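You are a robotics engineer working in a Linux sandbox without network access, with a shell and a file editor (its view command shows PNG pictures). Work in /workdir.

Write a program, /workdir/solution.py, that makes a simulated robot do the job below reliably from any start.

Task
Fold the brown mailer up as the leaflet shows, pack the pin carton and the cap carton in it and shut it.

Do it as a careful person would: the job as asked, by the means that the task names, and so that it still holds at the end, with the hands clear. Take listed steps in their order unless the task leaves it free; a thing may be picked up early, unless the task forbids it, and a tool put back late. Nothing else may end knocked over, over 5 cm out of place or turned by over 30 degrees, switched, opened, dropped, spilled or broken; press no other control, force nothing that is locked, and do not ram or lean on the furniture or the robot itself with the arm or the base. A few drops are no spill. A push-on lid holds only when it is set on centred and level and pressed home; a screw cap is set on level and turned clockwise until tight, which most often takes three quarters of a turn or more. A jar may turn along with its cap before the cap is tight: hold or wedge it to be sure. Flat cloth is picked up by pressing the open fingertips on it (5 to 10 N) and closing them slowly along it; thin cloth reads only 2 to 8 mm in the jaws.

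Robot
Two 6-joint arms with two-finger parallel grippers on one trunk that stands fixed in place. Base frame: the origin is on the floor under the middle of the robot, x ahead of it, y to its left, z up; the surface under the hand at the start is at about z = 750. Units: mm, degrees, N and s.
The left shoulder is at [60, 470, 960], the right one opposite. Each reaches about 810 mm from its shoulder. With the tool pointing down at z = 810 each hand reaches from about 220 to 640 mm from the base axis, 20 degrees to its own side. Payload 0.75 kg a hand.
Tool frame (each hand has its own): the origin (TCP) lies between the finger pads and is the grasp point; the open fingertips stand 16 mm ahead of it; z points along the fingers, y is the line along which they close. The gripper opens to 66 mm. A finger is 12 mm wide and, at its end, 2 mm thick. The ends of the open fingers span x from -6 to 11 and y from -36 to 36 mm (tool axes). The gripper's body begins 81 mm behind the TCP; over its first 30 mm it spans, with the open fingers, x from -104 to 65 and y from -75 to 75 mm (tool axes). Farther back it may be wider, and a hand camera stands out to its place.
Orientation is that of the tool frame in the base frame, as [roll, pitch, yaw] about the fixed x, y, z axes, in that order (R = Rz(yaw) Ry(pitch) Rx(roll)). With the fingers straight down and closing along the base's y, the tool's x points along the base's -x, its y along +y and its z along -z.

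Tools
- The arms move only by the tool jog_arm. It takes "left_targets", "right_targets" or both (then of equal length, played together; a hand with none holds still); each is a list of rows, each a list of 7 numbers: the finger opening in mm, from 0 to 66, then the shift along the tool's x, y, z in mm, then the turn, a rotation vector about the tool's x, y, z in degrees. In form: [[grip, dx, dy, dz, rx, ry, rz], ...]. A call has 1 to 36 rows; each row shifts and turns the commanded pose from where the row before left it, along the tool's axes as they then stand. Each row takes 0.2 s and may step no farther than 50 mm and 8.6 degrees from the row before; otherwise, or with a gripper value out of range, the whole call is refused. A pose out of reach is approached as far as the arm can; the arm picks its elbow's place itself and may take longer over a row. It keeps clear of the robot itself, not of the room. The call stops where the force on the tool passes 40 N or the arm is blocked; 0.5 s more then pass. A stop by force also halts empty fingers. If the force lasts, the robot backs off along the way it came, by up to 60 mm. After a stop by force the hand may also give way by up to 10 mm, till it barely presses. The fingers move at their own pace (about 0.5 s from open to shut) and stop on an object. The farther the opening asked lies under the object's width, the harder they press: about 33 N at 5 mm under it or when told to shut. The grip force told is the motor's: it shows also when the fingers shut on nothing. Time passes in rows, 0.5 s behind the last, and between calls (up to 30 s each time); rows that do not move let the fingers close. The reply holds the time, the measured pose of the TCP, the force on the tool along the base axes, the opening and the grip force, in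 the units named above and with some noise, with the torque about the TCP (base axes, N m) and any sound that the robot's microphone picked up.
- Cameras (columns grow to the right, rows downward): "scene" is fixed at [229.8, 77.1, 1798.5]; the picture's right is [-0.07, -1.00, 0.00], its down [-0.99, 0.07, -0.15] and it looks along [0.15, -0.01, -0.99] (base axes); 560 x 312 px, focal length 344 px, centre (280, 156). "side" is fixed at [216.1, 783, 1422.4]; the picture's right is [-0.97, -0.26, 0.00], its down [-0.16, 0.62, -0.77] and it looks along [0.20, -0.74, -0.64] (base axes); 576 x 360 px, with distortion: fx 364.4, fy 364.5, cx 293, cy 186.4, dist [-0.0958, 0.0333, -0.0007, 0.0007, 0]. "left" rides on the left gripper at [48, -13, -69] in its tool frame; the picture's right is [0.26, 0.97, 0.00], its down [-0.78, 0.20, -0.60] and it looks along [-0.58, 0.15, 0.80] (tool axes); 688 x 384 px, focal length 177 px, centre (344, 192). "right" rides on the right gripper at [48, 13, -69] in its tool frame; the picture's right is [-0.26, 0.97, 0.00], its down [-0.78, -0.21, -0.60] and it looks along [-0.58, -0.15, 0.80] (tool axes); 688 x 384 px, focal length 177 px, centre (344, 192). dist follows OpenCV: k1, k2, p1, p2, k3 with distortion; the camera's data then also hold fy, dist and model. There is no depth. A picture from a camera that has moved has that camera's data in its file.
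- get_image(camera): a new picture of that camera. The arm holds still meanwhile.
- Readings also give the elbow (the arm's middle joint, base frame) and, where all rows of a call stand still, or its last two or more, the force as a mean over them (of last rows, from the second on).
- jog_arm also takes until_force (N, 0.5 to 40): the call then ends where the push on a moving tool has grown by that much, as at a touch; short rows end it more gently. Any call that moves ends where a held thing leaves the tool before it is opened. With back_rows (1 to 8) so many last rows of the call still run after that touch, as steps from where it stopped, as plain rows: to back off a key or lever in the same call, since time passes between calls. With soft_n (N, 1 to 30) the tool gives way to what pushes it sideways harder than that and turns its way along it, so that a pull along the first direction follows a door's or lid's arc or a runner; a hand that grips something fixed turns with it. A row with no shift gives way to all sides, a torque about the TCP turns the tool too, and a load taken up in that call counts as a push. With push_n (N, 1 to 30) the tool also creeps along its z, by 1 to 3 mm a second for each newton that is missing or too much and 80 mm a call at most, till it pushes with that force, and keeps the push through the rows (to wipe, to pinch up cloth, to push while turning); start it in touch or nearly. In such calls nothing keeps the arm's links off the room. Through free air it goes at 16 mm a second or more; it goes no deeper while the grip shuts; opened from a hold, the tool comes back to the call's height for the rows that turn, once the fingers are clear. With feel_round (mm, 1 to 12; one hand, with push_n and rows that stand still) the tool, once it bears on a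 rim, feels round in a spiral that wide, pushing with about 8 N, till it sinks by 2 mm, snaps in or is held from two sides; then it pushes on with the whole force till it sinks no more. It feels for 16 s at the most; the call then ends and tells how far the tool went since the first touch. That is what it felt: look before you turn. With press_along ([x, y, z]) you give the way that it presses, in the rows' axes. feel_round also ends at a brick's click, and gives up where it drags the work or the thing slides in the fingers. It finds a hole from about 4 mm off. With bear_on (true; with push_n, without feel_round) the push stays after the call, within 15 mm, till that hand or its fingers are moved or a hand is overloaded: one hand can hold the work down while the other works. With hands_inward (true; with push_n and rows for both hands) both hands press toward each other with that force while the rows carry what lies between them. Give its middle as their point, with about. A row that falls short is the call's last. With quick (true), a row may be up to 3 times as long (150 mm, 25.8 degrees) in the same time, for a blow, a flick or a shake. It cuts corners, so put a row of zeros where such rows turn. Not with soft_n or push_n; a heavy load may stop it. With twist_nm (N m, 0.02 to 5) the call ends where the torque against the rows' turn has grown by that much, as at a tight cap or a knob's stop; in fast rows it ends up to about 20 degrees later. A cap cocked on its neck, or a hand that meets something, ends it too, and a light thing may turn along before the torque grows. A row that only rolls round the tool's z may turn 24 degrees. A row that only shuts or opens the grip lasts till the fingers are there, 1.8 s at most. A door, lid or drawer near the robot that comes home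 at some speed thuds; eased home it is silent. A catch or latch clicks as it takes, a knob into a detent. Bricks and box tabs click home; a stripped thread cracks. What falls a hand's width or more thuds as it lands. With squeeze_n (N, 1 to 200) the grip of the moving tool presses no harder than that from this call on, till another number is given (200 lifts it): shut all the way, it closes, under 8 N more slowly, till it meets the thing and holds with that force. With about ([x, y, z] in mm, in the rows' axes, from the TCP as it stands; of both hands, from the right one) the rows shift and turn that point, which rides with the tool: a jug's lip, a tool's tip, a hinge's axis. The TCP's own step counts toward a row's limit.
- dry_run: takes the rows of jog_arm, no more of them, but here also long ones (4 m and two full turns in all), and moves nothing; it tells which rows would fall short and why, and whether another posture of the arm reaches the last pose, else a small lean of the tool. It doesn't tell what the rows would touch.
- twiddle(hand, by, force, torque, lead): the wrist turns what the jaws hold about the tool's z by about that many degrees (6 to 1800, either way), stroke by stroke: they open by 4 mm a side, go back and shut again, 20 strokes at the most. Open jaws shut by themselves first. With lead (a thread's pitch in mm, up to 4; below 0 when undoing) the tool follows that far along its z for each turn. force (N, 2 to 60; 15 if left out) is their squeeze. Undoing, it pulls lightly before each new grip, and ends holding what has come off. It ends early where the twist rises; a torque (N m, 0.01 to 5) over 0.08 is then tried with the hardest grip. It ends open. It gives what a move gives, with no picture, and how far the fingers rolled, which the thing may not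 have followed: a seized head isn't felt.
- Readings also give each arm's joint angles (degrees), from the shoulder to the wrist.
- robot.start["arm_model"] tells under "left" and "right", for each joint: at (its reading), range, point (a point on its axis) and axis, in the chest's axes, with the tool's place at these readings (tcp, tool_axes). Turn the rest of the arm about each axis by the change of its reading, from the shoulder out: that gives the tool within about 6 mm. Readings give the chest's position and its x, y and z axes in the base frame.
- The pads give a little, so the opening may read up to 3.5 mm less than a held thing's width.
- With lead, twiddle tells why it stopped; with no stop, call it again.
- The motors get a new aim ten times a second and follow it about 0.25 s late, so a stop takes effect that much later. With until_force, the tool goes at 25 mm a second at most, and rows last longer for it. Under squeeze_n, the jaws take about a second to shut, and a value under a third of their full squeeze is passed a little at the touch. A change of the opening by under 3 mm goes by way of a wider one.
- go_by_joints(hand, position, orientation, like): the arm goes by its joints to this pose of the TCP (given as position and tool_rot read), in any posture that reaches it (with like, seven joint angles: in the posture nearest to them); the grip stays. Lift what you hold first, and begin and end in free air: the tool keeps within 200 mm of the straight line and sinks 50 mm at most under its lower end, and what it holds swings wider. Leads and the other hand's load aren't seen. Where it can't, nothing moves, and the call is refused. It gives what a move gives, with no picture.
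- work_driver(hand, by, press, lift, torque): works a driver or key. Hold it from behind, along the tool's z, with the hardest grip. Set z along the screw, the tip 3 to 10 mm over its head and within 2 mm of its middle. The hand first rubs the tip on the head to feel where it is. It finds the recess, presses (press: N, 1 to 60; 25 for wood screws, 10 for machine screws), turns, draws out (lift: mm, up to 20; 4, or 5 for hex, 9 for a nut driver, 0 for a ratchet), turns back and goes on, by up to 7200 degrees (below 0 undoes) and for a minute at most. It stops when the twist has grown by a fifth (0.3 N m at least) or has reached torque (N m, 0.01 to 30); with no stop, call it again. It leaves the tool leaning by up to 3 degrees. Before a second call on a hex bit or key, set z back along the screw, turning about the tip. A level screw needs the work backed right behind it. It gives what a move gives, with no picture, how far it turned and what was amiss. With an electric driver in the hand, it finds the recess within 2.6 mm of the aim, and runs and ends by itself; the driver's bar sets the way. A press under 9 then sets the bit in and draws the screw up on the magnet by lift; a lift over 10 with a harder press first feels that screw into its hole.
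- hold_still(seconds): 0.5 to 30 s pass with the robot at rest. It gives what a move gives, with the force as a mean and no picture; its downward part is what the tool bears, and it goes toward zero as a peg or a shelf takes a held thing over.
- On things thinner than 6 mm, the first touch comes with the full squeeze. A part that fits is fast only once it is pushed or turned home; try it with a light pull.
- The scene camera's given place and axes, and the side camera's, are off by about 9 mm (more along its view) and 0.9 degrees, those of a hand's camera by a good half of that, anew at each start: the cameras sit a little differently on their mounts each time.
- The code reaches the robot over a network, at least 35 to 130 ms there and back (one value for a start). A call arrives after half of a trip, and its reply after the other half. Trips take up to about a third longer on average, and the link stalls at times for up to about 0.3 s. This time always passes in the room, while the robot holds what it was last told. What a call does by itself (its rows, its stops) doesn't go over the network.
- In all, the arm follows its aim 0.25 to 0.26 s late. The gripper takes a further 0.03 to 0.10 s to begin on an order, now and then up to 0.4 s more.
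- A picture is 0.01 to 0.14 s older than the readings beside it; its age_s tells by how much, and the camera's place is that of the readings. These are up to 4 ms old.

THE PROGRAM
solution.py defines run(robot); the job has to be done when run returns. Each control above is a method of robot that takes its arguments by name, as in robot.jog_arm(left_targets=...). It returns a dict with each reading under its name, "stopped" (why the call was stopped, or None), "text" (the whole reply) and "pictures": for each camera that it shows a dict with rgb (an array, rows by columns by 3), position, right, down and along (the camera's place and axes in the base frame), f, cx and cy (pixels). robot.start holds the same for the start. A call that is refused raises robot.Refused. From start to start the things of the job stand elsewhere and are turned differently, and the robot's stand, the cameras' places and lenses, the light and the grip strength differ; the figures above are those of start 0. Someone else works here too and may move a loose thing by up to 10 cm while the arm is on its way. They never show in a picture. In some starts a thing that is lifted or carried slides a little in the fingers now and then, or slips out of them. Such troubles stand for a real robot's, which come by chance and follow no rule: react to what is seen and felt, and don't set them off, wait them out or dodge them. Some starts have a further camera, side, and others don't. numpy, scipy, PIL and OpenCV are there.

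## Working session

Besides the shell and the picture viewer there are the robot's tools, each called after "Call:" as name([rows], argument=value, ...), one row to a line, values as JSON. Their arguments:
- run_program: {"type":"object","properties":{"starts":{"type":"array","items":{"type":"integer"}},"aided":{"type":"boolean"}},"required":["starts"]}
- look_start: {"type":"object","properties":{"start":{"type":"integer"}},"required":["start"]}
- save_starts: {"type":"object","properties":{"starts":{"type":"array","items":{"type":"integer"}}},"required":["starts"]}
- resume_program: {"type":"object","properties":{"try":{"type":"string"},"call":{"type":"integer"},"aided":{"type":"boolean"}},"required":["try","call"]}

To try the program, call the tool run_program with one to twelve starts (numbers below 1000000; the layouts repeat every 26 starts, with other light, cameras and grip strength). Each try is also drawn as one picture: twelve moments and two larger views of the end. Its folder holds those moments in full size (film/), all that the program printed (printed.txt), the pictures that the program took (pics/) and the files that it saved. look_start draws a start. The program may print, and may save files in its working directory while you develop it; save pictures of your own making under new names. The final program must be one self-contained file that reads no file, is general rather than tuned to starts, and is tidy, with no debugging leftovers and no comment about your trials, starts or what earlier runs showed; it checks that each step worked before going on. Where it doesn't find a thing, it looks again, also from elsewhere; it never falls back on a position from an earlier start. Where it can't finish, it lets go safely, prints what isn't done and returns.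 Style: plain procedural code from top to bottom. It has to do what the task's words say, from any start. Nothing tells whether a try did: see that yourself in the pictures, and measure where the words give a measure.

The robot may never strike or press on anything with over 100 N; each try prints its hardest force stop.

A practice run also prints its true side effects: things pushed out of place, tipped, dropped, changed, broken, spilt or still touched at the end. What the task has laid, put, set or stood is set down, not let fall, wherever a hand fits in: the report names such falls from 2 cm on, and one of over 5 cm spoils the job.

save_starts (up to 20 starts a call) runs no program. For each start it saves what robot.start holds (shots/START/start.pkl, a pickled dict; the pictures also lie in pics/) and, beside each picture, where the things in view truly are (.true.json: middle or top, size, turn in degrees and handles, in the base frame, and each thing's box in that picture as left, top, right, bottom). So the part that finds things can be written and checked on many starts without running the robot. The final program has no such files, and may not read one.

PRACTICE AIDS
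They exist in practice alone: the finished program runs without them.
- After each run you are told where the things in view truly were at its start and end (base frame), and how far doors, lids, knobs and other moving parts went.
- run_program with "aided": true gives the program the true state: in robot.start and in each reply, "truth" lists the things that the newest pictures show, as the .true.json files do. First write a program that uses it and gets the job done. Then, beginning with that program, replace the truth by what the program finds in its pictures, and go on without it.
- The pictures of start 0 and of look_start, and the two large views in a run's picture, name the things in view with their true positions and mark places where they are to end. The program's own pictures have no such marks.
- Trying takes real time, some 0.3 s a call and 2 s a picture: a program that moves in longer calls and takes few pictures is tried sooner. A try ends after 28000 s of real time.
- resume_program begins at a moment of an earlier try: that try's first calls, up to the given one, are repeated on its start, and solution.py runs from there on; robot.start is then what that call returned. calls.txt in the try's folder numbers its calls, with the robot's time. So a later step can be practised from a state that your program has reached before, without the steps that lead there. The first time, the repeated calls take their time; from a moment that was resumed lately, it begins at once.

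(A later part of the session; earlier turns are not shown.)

```bash
cd /workdir && wc -l src/*.py && cat src/a_core.py
```

```text
  311 src/a_core.py
  358 src/b_see.py
  393 src/c_fold.py
  195 src/d_pack.py
  153 src/e_shut.py
   67 src/f_main.py
   90 src/z_dev.py
 1567 total
import re

import numpy as np
import cv2
from scipy.ndimage import map_coordinates
from scipy.optimize import least_squares
from scipy.spatial.transform import Rotation

# ---------------------------------------------------------------- the arms

TABLE = 750.0
UPPER_ARM, FOREARM, HAND = 305.9, 300.0, 199.8
SIDE = {'left': 1, 'right': -1}
OTHER = {'left': 'right', 'right': 'left'}
GIVE = np.array([1.2, 0.22, 0.23, 4.0, 1.2, 4.0])           # degrees a joint yields per N m
GRIPPER = np.array([(x, side * y, z) for x, y, z in ((-25, 60, -50), (28, 60, -50), (-20, 76, -72), (22, 76, -72), (65, 22, -72),
                                                     (-110, 22, -93)) for side in (1, -1)], float)
UP = np.array([0.0, 0.0, 1.0])
STATE = {}


class Trouble(Exception):
    """A step did not work."""


def turn(vector):
    return Rotation.from_rotvec(np.array(vector, float), degrees=True).as_matrix()


def turn_of(matrix):
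    return Rotation.from_matrix(matrix).as_rotvec(degrees=True)


def heading(degrees):
    return np.array([np.cos(np.radians(degrees)), np.sin(np.radians(degrees)), 0.0])


def shoulder(hand):
    return np.array([60.0, 470.0 * SIDE[hand], 960.0])


def forward(hand, q):
    """TCP pose at the joint angles q, with a point on each joint's axis and the axis itself."""
    waist = turn([0, 0, q[0]])
    elbow = shoulder(hand) + UPPER_ARM * (waist @ turn([0, q[1] + 11.31 - 90, 0]))[:, 0]
    fore = waist @ turn([0, q[1] + q[2] - 90, 0])
    wrist = elbow + FOREARM * fore[:, 0]
    rolled = fore @ turn([q[3], 0, 0])
    end = rolled @ turn([0, q[4], 0]) @ turn([q[5], 0, 0])
    points = np.array([shoulder(hand), shoulder(hand), elbow, wrist, wrist, wrist])
    axes = np.array([UP, waist[:, 1], waist[:, 1], fore[:, 0], rolled[:, 1], end[:, 0]])
    return wrist + HAND * end[:, 0], np.stack([-end[:, 2], end[:, 1], end[:, 0]], 1), points, axes


def inverse(hand, position, rotation):
    """Joint angles for a TCP pose, elbow up and wrist bent down."""
    wrist = position - HAND * rotation[:, 2] - shoulder(hand)
    reach = min(np.linalg.norm(wrist), UPPER_ARM + FOREARM - 0.01)
    rise = np.degrees(np.arctan2(wrist[2], np.hypot(wrist[0], wrist[1])))
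    upper = rise + np.degrees(np.arccos((UPPER_ARM ** 2 + reach ** 2 - FOREARM ** 2) / (2 * UPPER_ARM * reach)))
    lower = rise - np.degrees(np.arccos((FOREARM ** 2 + reach ** 2 - UPPER_ARM ** 2) / (2 * FOREARM * reach)))
    waist = np.degrees(np.arctan2(wrist[1], wrist[0]))
    m = (turn([0, 0, waist]) @ turn([0, -lower, 0])).T @ np.stack([rotation[:, 2], rotation[:, 1], -rotation[:, 0]], 1)
    bends = np.degrees([np.arctan2(m[1, 0], -m[2, 0]), np.arccos(np.clip(m[0, 0], -1, 1)), np.arctan2(m[0, 1], m[0, 2])])
    return np.array([waist, 90 - 11.31 - upper, upper + 11.31 - lower, *bends])


def slack(hand, q):
    """How far each joint sags from its aim under the arm's weight, and how far it trails when moving, in degrees."""
    position, _, points, axes = forward(hand, q)
    elbow, wrist = points[2], points[3]
    weights = [(7.8, (points[0] + elbow) / 2), (7.4, (elbow + wrist) / 2), (7.8, (wrist + position) / 2 - 15 * axes[5])]
    at_shoulder, at_elbow = (sum(weight * np.cross(UP, centre - points[joint]) @ axes[joint] / 1000
                                 for weight, centre in weights[joint - 1:]) for joint in (1, 2))
    return (np.array([0, 0.171 * at_shoulder, 0.15 * at_elbow, 0, 0.05, 0]),
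            np.array([0.25, 0.1 * at_shoulder, 0.15 * at_elbow, 0.12, 0.12, 0.3]))


def comfortable(q):
    return q[1] < 68 and 22 < q[2] < 172 and abs(q[3]) < 168 and 10 < q[4] < 120 and abs(q[5]) < 168


def within_reach(hand, point, rotation):
    """Whether a fingertip pose of the base frame is easy on the joints and keeps the gripper clear of the robot's own stand."""
    q = inverse(hand, point - rotation @ fingertip(0, 0), rotation)
    position, axes = forward(hand, q - STATE[hand]['offsets'])[:2]
    corners = position + GRIPPER @ axes.T
    return (comfortable(q) and q[2] > 36 and 17 < q[4] < 112 and abs(q[5]) < 155
            and np.linalg.norm(np.maximum(corners[:, ::2] - (180, 865), 0), axis=1).min() > 25)


def read_pose(hand):
    reply = STATE['reply']
    return np.array(reply[hand + '_position']), Rotation.from_euler('xyz', reply[hand + '_tool_rot'], degrees=True).as_matrix()


def true_joints(hand):
    return inverse(hand, *read_pose(hand)) + STATE[hand]['offsets']


def to_base(point, box=None):
    x, y, yaw = STATE['box'] if box is None else box
    return np.array([x, y, TABLE]) + turn([0, 0, yaw]) @ np.array(point, float)


def to_box(point):
    x, y, yaw = STATE['box']
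    return turn([0, 0, -yaw]) @ (np.array(point, float) - [x, y, TABLE])


def box_axes():
    return turn([0, 0, STATE['box'][2]])


def tilted(towards, lean, camera=180):
    """Tool orientation in the mailer's axes: camera towards one heading, then the body leaning towards another."""
    x = heading(camera)
    return turn(lean * heading(towards + 90)) @ np.stack([x, np.cross(x, UP), -UP], 1)


def own(hand, towards, lean, camera):
    """A tool orientation given for the left hand, mirrored for the right one."""
    return tilted(SIDE[hand] * towards, lean, SIDE[hand] * camera)


def fingertip(finger, grip):
    """The end of one finger (finger is +1 or -1 along the tool's y), or the point between both (0), in tool axes."""
    return np.array([3.0, finger * (grip / 2 + 1), 16.0])


def where(hand, finger=0):
    """Where a fingertip is now, in the mailer's frame."""
    position, rotation = forward(hand, true_joints(hand))[:2]
    return to_box(position + rotation @ fingertip(finger, STATE['reply'][hand + '_grip_width']))


def opening(hand):
    return STATE['reply'][hand + '_grip_width']


def send(control, **arguments):
    try:
        reply = STATE['reply'] = getattr(STATE['robot'], control)(**arguments)
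    except STATE['robot'].Refused as refusal:
        raise Trouble('%s was refused: %s' % (control, refusal))
    if 'heard: click' in reply['text']:
        STATE['locked'].add(STATE['locking'])
    return reply


def require(condition, complaint):
    if not condition:
        raise Trouble(complaint)


def aim_again(hand, aim):
    """Set a hand's commanded pose outright; after a stop the robot has put it wherever the hand was."""
    q = inverse(hand, *aim)
    flip = -SIDE[hand]
    return not send('go_by_joints', hand=hand, position=aim[0].tolist(),
                    orientation=Rotation.from_matrix(aim[1]).as_euler('xyz', degrees=True).tolist(),
                    like=[float(v) for v in (flip * q[0], q[1], 0, q[2], flip * q[3], q[4], flip * q[5])])['stopped']


def take_aim():
    """Make sure of both hands' commanded poses, from which all rows count."""
    for hand in SIDE:
        require(any(aim_again(hand, STATE[hand]['aim']) for _ in range(3)), 'the %s arm is blocked' % hand)


def note_stop():
    """After a stop the robot aims at where its hands are."""
    for hand in SIDE:
        STATE[hand].update(aim=read_pose(hand), goal=forward(hand, true_joints(hand))[:2], push=np.zeros(3))


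def play(paths):
    """Send one arm, or both together, through lists of (joint angles, finger opening)."""
    rows = {hand: [] for hand in paths}
    aims = [{hand: STATE[hand]['aim'] for hand in SIDE}]
    for stations in zip(*paths.values()):
        steps = {}
        for hand, (q, grip) in zip(paths, stations):
            position, rotation = forward(hand, q)[:2]
            steps[hand] = (grip, position - aims[-1][hand][0], turn_of(aims[-1][hand][1].T @ rotation))
        parts = 1 + int(max(max(np.linalg.norm(shift) / 48, np.linalg.norm(twist) / 8.4) for _, shift, twist in steps.values()))
        for _ in range(parts):
            aims.append(dict(aims[-1]))
            for hand, (grip, shift, twist) in steps.items():
                position, rotation = aims[-1][hand]
                rows[hand].append([float(v) for v in (grip, *(rotation.T @ shift / parts), *(twist / parts))])
                aims[-1][hand] = (position + shift / parts, rotation @ turn(twist / parts))
    done = 0
    try:
        while done < len(aims) - 1:
            reply = send('jog_arm', **{hand + '_targets': rows[hand][done:done + 36] for hand in paths})
            if 'left the tool' in (reply['stopped'] or ''):
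                require(not any(STATE[hand]['holds'] == 'carton' for hand in paths), 'a carton slipped out of the fingers')
                done += int(re.search(r'row (\d+)', reply['stopped']).group(1))
                tell('lost', list(paths)[0])
                require(any(all(aim_again(hand, aims[done][hand]) for hand in SIDE) for _ in range(5)), 'the arms did not go on')
            else:
                require(not reply['stopped'], reply['stopped'])
                require('out of reach' not in reply['text'], 'a pose was out of reach')
                done += 36
    except Trouble:
        note_stop()
        raise
    for hand in paths:
        STATE[hand]['aim'] = aims[-1][hand]


def jump(hand, point, rotation, finger=0, grip=None):
    """Go by the joints, through free air, to put a fingertip at a point of the mailer's frame."""
    arm = STATE[hand]
    grip = arm['grip'] if grip is None else grip
    rotation = box_axes() @ rotation
    position = to_base(point) - rotation @ fingertip(finger, grip)
    q = inverse(hand, position, rotation)
    DEVHOOK(hand, q, None)
    require(comfortable(q), 'the %s hand cannot reach there' % hand)
    first, last = inverse(hand, *arm['aim']), q - arm['offsets'] - slack(hand, q)[0]
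    count = int(max(np.linalg.norm(position - arm['goal'][0]) / 40, np.linalg.norm(last - first) / 7.5)) + 2
    arm.update(goal=(position, rotation), grip=grip, push=np.zeros(3))
    play({hand: [(each, grip) for each in np.linspace(first, last, count + 1)[1:]]})


def way(point=None, rotation=None, grip=None, push=None):
    """A waypoint in the mailer's frame; what is left out stays as it was. push is the force to exert there."""
    return point, rotation, grip, push


def plan(hand, ways, finger=0, pace=20.0):
    """The path that leads a fingertip through the waypoints, pace mm a row, making up for the joints' sag, friction and give."""
    arm = STATE[hand]
    position, rotation = arm['goal']
    grip, push = arm['grip'], arm['push']
    stations = []
    for point, new_rotation, new_grip, new_push in ways:
        start = position + rotation @ fingertip(finger, grip)
        shift = np.zeros(3) if point is None else to_base(point) - start
        twist = np.zeros(3) if new_rotation is None else turn_of(box_axes() @ new_rotation @ rotation.T)
        widen = 0 if new_grip is None else new_grip - grip
        more = np.zeros(3) if new_push is None else box_axes() @ np.array(new_push, float) - push
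        count = int(np.ceil(max(np.linalg.norm(shift) / pace, np.linalg.norm(twist) / min(6, pace / 1.5),
                                np.linalg.norm(more) / 4, abs(widen) / (pace if finger else 30), 0.1)))
        for share in np.arange(1, count + 1) / count:
            turned = turn(share * twist) @ rotation
            tip = start + share * shift
            width = float(np.clip(grip + share * widen, 0, 66))
            stations.append((tip - turned @ fingertip(finger, width), turned, width, push + share * more, tip))
        position, rotation, grip, push = stations[-1][:4]
    DEVHOOK(hand, stations, finger)
    before = inverse(hand, *arm['goal']) if arm['push'].any() else true_joints(hand)
    drive = np.zeros(6)
    path = []
    for position, rotation, grip, push, tip in stations:
        q = inverse(hand, position, rotation)
        require(comfortable(q), 'the %s hand cannot reach there' % hand)
        points, axes = forward(hand, q)[2:]
        drive = np.clip(drive + (q - before) / 0.12, -1, 1)
        sag, trail = slack(hand, q)
        settled = q - arm['offsets'] - sag + GIVE * (np.cross(tip - points, push) * axes).sum(1) / 1000
        path.append((settled + drive * trail, grip))
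        before = q
    arm.update(goal=(position, rotation), grip=grip, push=push)
    return path + [path[-1], (settled, grip)]


def move(hand, ways, finger=0, pace=20.0):
    play({hand: plan(hand, ways, finger, pace)})


def lag(hand):
    """How far the fingertips are from where they were sent, in the mailer's axes."""
    position, rotation = STATE[hand]['goal']
    return where(hand) - to_box(position + rotation @ fingertip(0, 0))


def backwards(hand):
    return -box_axes().T @ STATE[hand]['goal'][1][:, 2]


def pause(seconds):
    send('hold_still', seconds=seconds)


def rest(hand):
    """Take a hand up and out to its own side, where it hides nothing."""
    point = np.array([300.0, 520 * SIDE[hand], TABLE + 230])
    if np.linalg.norm(to_base(where(hand)) - point) > 50:
        jump(hand, to_box(point), box_axes().T @ tilted(0, 0))


def release(hand):
    """Open the fingers a little and draw them back along their own line."""
    STATE[hand]['holds'] = None
    move(hand, [way(push=np.zeros(3)), way(grip=min(66, opening(hand) + 26)), way(), way(where(hand) + 75 * backwards(hand)),
                way(where(hand) + 130 * backwards(hand))])


def wake(robot):
    STATE.clear()
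    STATE.update(robot=robot, reply=robot.start, box=np.zeros(3), angles={}, locking=None, locked=set())
    for hand in SIDE:
        picture = robot.start['pictures'][hand]
        position, rotation = read_pose(hand)
        axes = np.stack([picture['right'], picture['down'], picture['along']], 1)
        STATE[hand] = dict(offsets=np.zeros(6), mount=np.zeros(6), aim=(position, rotation), goal=(position, rotation), grip=66.0,
                           push=np.zeros(3), holds=None,
                           camera=(rotation.T @ (np.array(picture['position']) - position), rotation.T @ axes))
```

```bash
cd /workdir && cat src/b_see.py
```

```text
# ---------------------------------------------------------------- the mailer's shape
# Its frame: the origin under the middle of the floor, a towards the lid, b to the left, z up.

CARD = 2.6
OUTLINES = {
    'floor': [(-51.5, -88.2), (51.5, -88.2), (51.5, 88.2), (-51.5, 88.2)],
    'front wall': [(-51.5, 84.8), (-110.4, 84.8), (-110.4, 9), (-104, 7), (-100.5, 0), (-104, -7), (-110.4, -9),
                   (-110.4, -84.8), (-51.5, -84.8)],
    'back wall': [(51.5, -84.8), (110.4, -84.8), (110.4, 84.8), (51.5, 84.8)],
    'lid': [(110.4, -76.9), (210, -76.9), (210, 76.9), (110.4, 76.9)],
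    'tuck flap': [(210, -73), (247, -73), (258, -68), (263, -57), (263, 57), (258, 68), (247, 73), (210, 73)],
}
HINGES = {'front wall': ('floor', 0, -51.5), 'back wall': ('floor', 0, 51.5), 'lid': ('back wall', 0, 110.4),
          'tuck flap': ('lid', 0, 210.0)}                 # parent, the axis across the crease, the crease's place
SIDE_PARTS = {
    'wing': ('lid', 76.9, [(114, 76.9), (203, 76.9), (203, 81), (186, 126), (160, 126), (140, 116), (124, 101), (114, 84)]),
    'back ear': ('back wall', 84.8, [(54.5, 84.8), (108.5, 84.8), (107, 104), (92, 130.6), (58, 130.6), (54.5, 126)]),
    'front ear': ('front wall', 84.8, [(-54.5, 84.8), (-108.5, 84.8), (-107, 104), (-92, 130.6), (-58, 130.6), (-54.5, 126)]),
    'outer wall': ('floor', 88.2, [(-51.5, 88.2), (51.5, 88.2), (51.5, 147.3), (-51.5, 147.3)]),
    'wall top': ('outer wall', 147.3, [(-48.5, 147.3), (48.5, 147.3), (48.5, 154), (-48.5, 154)]),
    'inner wall': ('wall top', 154.0, [(-48.5, 154), (48.5, 154), (46.3, 210), (10, 210), (9, 212.4),
                                       (-9, 212.4), (-10, 210), (-46.3, 210)]),
}
for _side, _sign in SIDE.items():
    for _name, (_parent, _crease, _outline) in SIDE_PARTS.items():
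        OUTLINES[_side + ' ' + _name] = [(a, _sign * b) for a, b in _outline]
        HINGES[_side + ' ' + _name] = (_side + ' ' + _parent if _parent in SIDE_PARTS else _parent, 1, _sign * _crease)


def edge_samples(outline):
    """Points along both rims of a panel, and the rim's direction at each."""
    corners = np.array(outline, float)
    points, directions = [], []
    for first, second in zip(corners, np.roll(corners, -1, 0)):
        length = np.linalg.norm(second - first)
        count = max(1, int(length / 4))
        for share in (np.arange(count) + 0.5) / count:
            for z in (0, CARD):
                points.append([*(first + share * (second - first)), z])
                directions.append([*((second - first) / length), 0])
    return np.array(points), np.array(directions)


SAMPLES = {name: edge_samples(outline) for name, outline in OUTLINES.items()}


def panel_poses(angles):
    poses = {'floor': (np.eye(3), np.zeros(3))}
    for name, (parent, across, crease) in HINGES.items():
        angle = np.radians(angles.get(name, 0.0)) * np.sign(crease)
        fold = np.eye(3)
        fold[across, across] = fold[2, 2] = np.cos(angle)
        fold[2, across], fold[across, 2] = np.sin(angle), -np.sin(angle)
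        pivot = np.array([0, 0, CARD / 2])
        pivot[across] = crease
        rotation, origin = poses[parent]
        poses[name] = (rotation @ fold, origin + rotation @ (pivot - fold @ pivot))
    return poses


def rim_points(angles, along=0.0):
    poses = panel_poses(angles)
    return np.vstack([(points + along * directions) @ poses[name][0].T + poses[name][1]
                      for name, (points, directions) in SAMPLES.items()])


# ---------------------------------------------------------------- seeing

def take(name):
    """A picture: brown is about 1 on card and 0 on the table, clear is 0 where the black robot hides the view."""
    return prepare(name, STATE['robot'].get_image(camera=name)['pictures'][name])


def prepare(name, picture):
    rgb, lens = picture['rgb'], (picture['f'], picture['cx'] - 0.5, picture['cy'] - 0.5)
    if 'dist' in picture:
        given, wanted = (np.array([[lens[0], 0, lens[1]], [0, f, lens[2]], [0, 0, 1]]) for f in (picture['fy'], lens[0]))
        rgb = cv2.undistort(rgb, given, np.array(picture['dist']), None, wanted)
    smooth = cv2.GaussianBlur(rgb.astype(np.float32), (0, 0), 0.7) + 6
    warmth = np.log(smooth[..., 0] / smooth[..., 2])
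    redness = np.log(smooth[..., 0] / smooth[..., 1])
    light = smooth.max(2)
    counts, edges = np.histogram(warmth[light > 80], np.arange(-0.4, 1.2, 0.02))
    counts = np.convolve(counts, [1, 2, 3, 2, 1], 'same')
    grey = edges[np.argmax(np.sqrt(counts[:-18] * (counts[18:] + 0.002 * counts.max())) * (counts[:-18] + 1) ** 0.1)] + 0.01
    table = (np.abs(warmth - grey) < 0.04) & (light > 80)
    brown = (warmth - grey) / 0.36
    daylight = np.percentile(light[table], 70)
    clear = light > np.where(brown > 0.7, 0.22, 0.5) * daylight
    view = dict(name=name, brown=brown, clear=clear.astype(np.float32), lens=lens,
                blue=np.clip((grey - warmth) / 0.6, 0, 1) * (light > 50),
                orange=np.clip((redness - np.median(redness[table]) - 0.03) / 0.35, 0, 1) * (light > 0.58 * daylight),
                axes=np.stack([picture['right'], picture['down'], picture['along']], 1), place=np.array(picture['position']))
    if name in SIDE:
        place, axes = STATE[name]['camera']
        rotation = view['axes'] @ axes.T
        view['joints'] = inverse(name, view['place'] - rotation @ place, Rotation.from_matrix(rotation).as_matrix())
    elif 'scene' in STATE:
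        view['axes'], view['place'] = STATE['scene']
    return view


def camera_of(view, box, offsets=None, mount=None):
    """The camera's axes, place and lens in the frame of a mailer that lies at box = (x, y, yaw)."""
    axes, place = view['axes'], view['place']
    if view['name'] in SIDE:
        arm = STATE[view['name']]
        mount = arm['mount'] if mount is None else mount
        position, rotation = forward(view['name'], view['joints'] + (arm['offsets'] if offsets is None else offsets))[:2]
        axes, place = rotation @ arm['camera'][1] @ turn(mount[3:]), position + rotation @ (arm['camera'][0] + mount[:3])
    back = turn([0, 0, -box[2]])
    return back @ axes, back @ (place - [box[0], box[1], TABLE]), view['lens']


def nudged(camera, by):
    return turn(by[3:6]) @ camera[0], camera[1] + by[:3], camera[2]


def project(camera, points):
    axes, place, (focal, column, row) = camera
    seen = (points - place) @ axes
    return np.array([column, row]) + focal * seen[..., :2] / np.maximum(seen[..., 2:], 8), seen[..., 2]


def sample(image, pixels):
    return map_coordinates(image, [pixels[..., 1], pixels[..., 0]], order=1)


def silhouette(camera, angles, shape):
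    poses = panel_poses(angles)
    mask = np.zeros(shape, np.uint8)
    for name, outline in OUTLINES.items():
        corners = np.array(outline, float)
        rim = np.vstack([np.linspace(a, b, 4, endpoint=False) for a, b in zip(corners, np.roll(corners, -1, 0))])
        for z in (0, CARD / 2, CARD):
            pixels = project(camera, np.c_[rim, np.full(len(rim), z)] @ poses[name][0].T + poses[name][1])[0]
            cv2.fillPoly(mask, [np.round(np.clip(pixels, -4000, 4000) * 8).astype(np.int32)], 1, shift=3)
    return mask.astype(np.float32)


def rim_matches(view, camera, angles, reach):
    """Pair the model's outline with the nearest card-to-table edges of the picture, within reach pixels."""
    pixels, depth = project(camera, rim_points(angles))
    tangent = project(camera, rim_points(angles, 1.0))[0] - pixels
    normal = tangent[:, ::-1] * [1, -1] / (np.linalg.norm(tangent, axis=1, keepdims=True) + 1e-9)
    mask = silhouette(camera, angles, view['brown'].shape)
    step = sample(mask, pixels - 1.6 * normal) - sample(mask, pixels + 1.6 * normal)
    normal *= np.where(step < 0, -1, 1)[:, None]
    outer = np.nonzero((np.abs(step) > 0.6) & (depth > 20) & (sample(mask, pixels + 5 * normal) < 0.3)
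                       & (sample(mask, pixels - 4 * normal) > 0.7))[0]
    span = np.arange(-reach - 3, reach + 5)
    lines = pixels[outer, None] + span[None, :, None] * normal[outer, None]
    brown, clear = sample(view['brown'], lines), sample(view['clear'], lines) > 0.9
    k = np.arange(3, len(span) - 4)
    edge = ((brown[:, k] >= 0.5) & (brown[:, k + 1] < 0.5) & (brown[:, k - 2] > 0.65) & (brown[:, k - 2] < 1.7)
            & (brown[:, k + 3] < 0.4) & clear[:, k - 2] & clear[:, k] & clear[:, k + 1] & clear[:, k + 3])
    offset = span[k] + (brown[:, k] - 0.5) / np.maximum(brown[:, k] - brown[:, k + 1], 1e-6)
    nearest = np.argmin(np.where(edge, np.abs(offset), 1e9), 1)
    rows = np.arange(len(outer))
    found = edge[rows, nearest]
    index = outer[found]
    visible = clear[:, reach] & clear[:, reach + 6]
    return index, normal[index], pixels[index] + offset[rows, nearest][found, None] * normal[index], outer[visible]


def misses(camera, points, matches):
    index, normal, pixels = matches[:3]
    return ((project(camera, points[index])[0] - pixels) * normal).sum(1)


def fit_outline(views, model, spread, reaches=(30, 22, 16, 11, 8, 6, 4, 3, 3)):
    """Adjust the parameters of model(x) -> (cameras, angles), each within about its spread, to the pictures' edges."""
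    spread = np.array(spread, float)
    x = np.zeros(len(spread))
    for reach in reaches:
        cameras, angles = model(x * spread)
        matches = [rim_matches(view, camera, angles, reach) for view, camera in zip(views, cameras)]

        def errors(trial):
            cameras, angles = model(trial * spread)
            points = rim_points(angles)
            return np.concatenate([misses(camera, points, each) for camera, each in zip(cameras, matches)])

        error = errors(x)
        slopes = np.stack([(errors(x + 0.01 * unit) - error) * 100 for unit in np.eye(len(x))], 1)
        step, scale = np.zeros(len(x)), max(1.0, reach / 4)
        for _ in range(4):
            weights = 1 / (1 + ((error + slopes @ step) / scale) ** 2) / (3 * scale) ** 2
            information = slopes.T @ (slopes * weights[:, None]) + np.eye(len(x))
            step = -np.linalg.solve(information, slopes.T @ (weights * error) + x)
        x = x + step
    share = len(error) / max(40, sum(len(each[3]) for each in matches))
    return x * spread, share, matches


def plan_view(view, image, height, cell, centre, half):
    """An image laid out on a level plane of the base frame, half cells each way: rows run along x, columns along y."""
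    x, y = np.mgrid[-half[0]:half[0] + 1, -half[1]:half[1] + 1] * cell + np.reshape(centre[:2], (2, 1, 1))
    pixels, depth = project(camera_of(view, np.zeros(3)), np.stack([x, y, np.full(x.shape, height)], -1))
    return (sample(image, pixels) * (depth > 20)).astype(np.float32)


def card_votes(view):
    return np.where((view['brown'] > 0.5) & (view['brown'] < 2.2), 1.0, -1.0) * view['clear']


def find_mailer(view, near, span, yaws):
    """Search a picture for the mailer, folded as it is thought to be, within span mm; gives (x, y, yaw) and a score."""
    reach = int(span / 4)
    plan = plan_view(view, card_votes(view), 0, 4.0, near, (85 + reach, 85 + reach))
    eye = camera_of(view, [*near[:2], 0])[1]
    poses = panel_poses(STATE['angles'])
    best = (-1e9, None)
    for yaw in yaws:
        shape = np.zeros((171, 171), np.float32)
        for name, outline in OUTLINES.items():
            corners = (np.c_[outline, np.full(len(outline), CARD / 2)] @ poses[name][0].T + poses[name][1]) @ turn([0, 0, yaw]).T
            shadow = eye[:2] + (corners[:, :2] - eye[:2]) * eye[2] / (eye[2] - corners[:, 2:])
            cv2.fillPoly(shape, [np.round((shadow[:, ::-1] / 4 + 85) * 8).astype(np.int32)], 1, shift=3)
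        scores = cv2.matchTemplate(plan, 1.5 * shape - 0.5 * cv2.dilate(shape, np.ones((11, 11))), cv2.TM_CCORR) / shape.sum()
        row, column = np.unravel_index(np.argmax(scores), scores.shape)
        if scores[row, column] > best[0]:
            best = (scores[row, column], np.array([near[0] + 4.0 * (row - reach), near[1] + 4.0 * (column - reach), yaw]))
    return best[1], best[0]


def sight_blank(view):
    """The flat blank's place as one picture gives it, that picture's edge matches and its camera; None if it is not seen well."""
    box, score = find_mailer(view, (370, 0), 260, range(-66, 67, 3))
    camera = camera_of(view, box)
    _, share, matches = fit_outline([view], lambda x: ([nudged(camera, x)], {}), [15, 15, 12, 4, 4, 4],
                                       (40, 30, 22, 16, 11, 8, 6, 4, 3, 3) if view['name'] in SIDE else (6, 4, 3, 2))
    return (box, matches[0]) if score > 0.2 and share > 0.65 and len(matches[0][0]) > 100 else None


def calibrate_scene(view):
    """Correct the fixed camera's pose by the blank, whose place the hands' cameras have given."""
    camera = camera_of(view, STATE['box'])
    by, share, _ = fit_outline([view], lambda x: ([nudged(camera, x)], {}), [9, 9, 14, 0.9, 0.9, 0.9], (16, 12, 8, 6, 4, 3, 2, 2))
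    axes, place, _ = nudged(camera, by)
    if share > 0.7:
        STATE['scene'] = (box_axes() @ axes, to_base(place))
    return share > 0.7


def overlap(views, box, angles):
    return sum((card_votes(view) * silhouette(camera_of(view, box), angles, view['brown'].shape)).sum() for view in views)


def fit_mailer(views, spreads):
    """Refine the mailer's place and the named fold angles; gives the share of its outline that was found."""
    box, angles, count = STATE['box'], STATE['angles'], len(views)

    def model(x):
        cameras = [nudged(camera_of(view, box + x[:3]), np.r_[x[3 + 3 * k:6 + 3 * k], 0, 0, 0]) for k, view in enumerate(views)]
        return cameras, {**angles, **{name: angles.get(name, 0) + by for name, by in zip(spreads, x[3 + 3 * count:])}}

    x, share, _ = fit_outline(views, model, [10, 10, 5] + [0.8] * 3 * count + list(spreads.values()), (9, 7, 5, 4, 3, 2, 2))
    STATE.update(box=box + x[:3], angles=model(x)[1])
    return share


def solve_calibration(sightings):
    """Fit the blank's place and each arm's joint offsets and camera mount; gives each picture's mean miss."""
    spread = np.array([100, 100, 30] + [1.5, 1, 1, 4, 2, 3, 5, 5, 5, 0.6, 0.6, 0.6] * 2, float)
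    start = np.r_[np.median([box for _, box, _ in sightings], 0), np.zeros(24)]
    points = rim_points({})

    def errors(x):
        own = {'left': x[3:15], 'right': x[15:]}
        return [misses(camera_of(view, x[:3], own[view['name']][:6], own[view['name']][6:]), points, matches)
                for view, _, matches in sightings]

    x = least_squares(lambda x: np.concatenate([each / 8 for each in errors(x)] + [(x - start) / spread]), start, x_scale=spread).x
    STATE['box'] = x[:3]
    STATE['left'].update(offsets=x[3:9], mount=x[9:15])
    STATE['right'].update(offsets=x[15:21], mount=x[21:])
    return [np.abs(each).mean() for each in errors(x)]


def calibrate():
    """Look at the flat blank from several postures of each arm, to learn where it lies and how arms and cameras misread."""
    postures = [((-60, 30, 130), 0, 0, 180), ((-30, 150, 75), 90, 45, 180), ((-30, 40, 100), 135, 35, 180),
                ((0, 120, 105), 0, 0, 90), ((0, 100, 85), 90, 40, 90)]
    take_aim()
    for hand in SIDE:
        rest(hand)
    guess = (sight_blank(take('scene')) or [np.array([350.0, 0, 0])])[0]
    sightings = []
    for hand, side in SIDE.items():
        for (a, b, z), towards, lean, camera in postures:
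            STATE['box'] = np.array([np.clip(guess[0], 330, 400), side * np.clip(side * guess[1], -20, 45), 0])
            jump(hand, (a, side * b, z), own(hand, towards, lean, camera), grip=66)
            view = take(hand)
            sighting = sight_blank(view)
            if sighting:
                sightings.append((view, *sighting))
                guess = sighting[0]
        rest(hand)
    while True:
        require(all(sum(view['name'] == hand for view, _, _ in sightings) >= 4 for hand in SIDE), 'the blank was not seen well enough')
        miss = solve_calibration(sightings)
        tell('cal %s %s' % (f0(miss, 1), f0(STATE['box'], 1)))
        if max(miss) < 1.5:
            break
        del sightings[int(np.argmax(miss))]
    STATE.pop('scene', None)
    require(calibrate_scene(take('scene')), 'the fixed camera does not show the blank where the hands saw it')


def angle(name):
    return STATE['angles'].get(name, 0.0)


def choose(views, choices):
    """Of several sets of fold angles, adopt the one whose outline covers the card in the pictures best."""
    STATE['angles'] = max(({**STATE['angles'], **choice} for choice in choices), key=lambda each: overlap(views, STATE['box'], each))


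def locate(hand=None, unsure=(), here=False):
    """Find the mailer anew, from above and with one hand's camera; unsure lists, for doubtful folds, how they may stand.

    Gives how far, in mm, it was from where it was thought to be."""
    if hand and not here:
        jump(hand, (10, 225 * SIDE[hand], 200), own(hand, 90, 50, 90), grip=66)
    views = [take(name) for name in ('scene', hand) if name]
    before = STATE['box']
    for choices in unsure:
        choose(views, choices)
    angles = STATE['angles']
    found = find_mailer(views[0], before, 132, before[2] + np.arange(-45, 46, 3))[0]
    moved = overlap(views[:1], found, angles) > 1.05 * overlap(views[:1], before, angles)
    fits = []
    for box in [before] + [found] * int(moved):
        STATE.update(box=box, angles=angles)
        spreads = {name: 4 for name in ('back wall', 'front wall') if angle(name) > 20}
        if angle('back wall') > 20:
            spreads.update({name: 3 for name in ('lid', 'tuck flap', 'left wing', 'right wing')})
        for _ in range(2 if unsure else 1):
            for choices in unsure:
                choose(views, choices)
                spreads.update({name: 10 for name in choices[0] if name in spreads})
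            share = fit_mailer(views, spreads)
        fits.append((share, STATE['box'], STATE['angles']))
    share, STATE['box'], STATE['angles'] = max(fits, key=lambda fit: fit[0])
    report(views, share)
    require(share > 0.45, 'the mailer is not seen as it should be')
    return np.linalg.norm((STATE['box'] - before) * [1, 1, 2])


def one_of(name, *angles):
    return [{name: each} for each in angles]


def check_place():
    """A last look before a hand comes down on the mailer."""
    require(locate() < 20, 'the mailer has moved')
```

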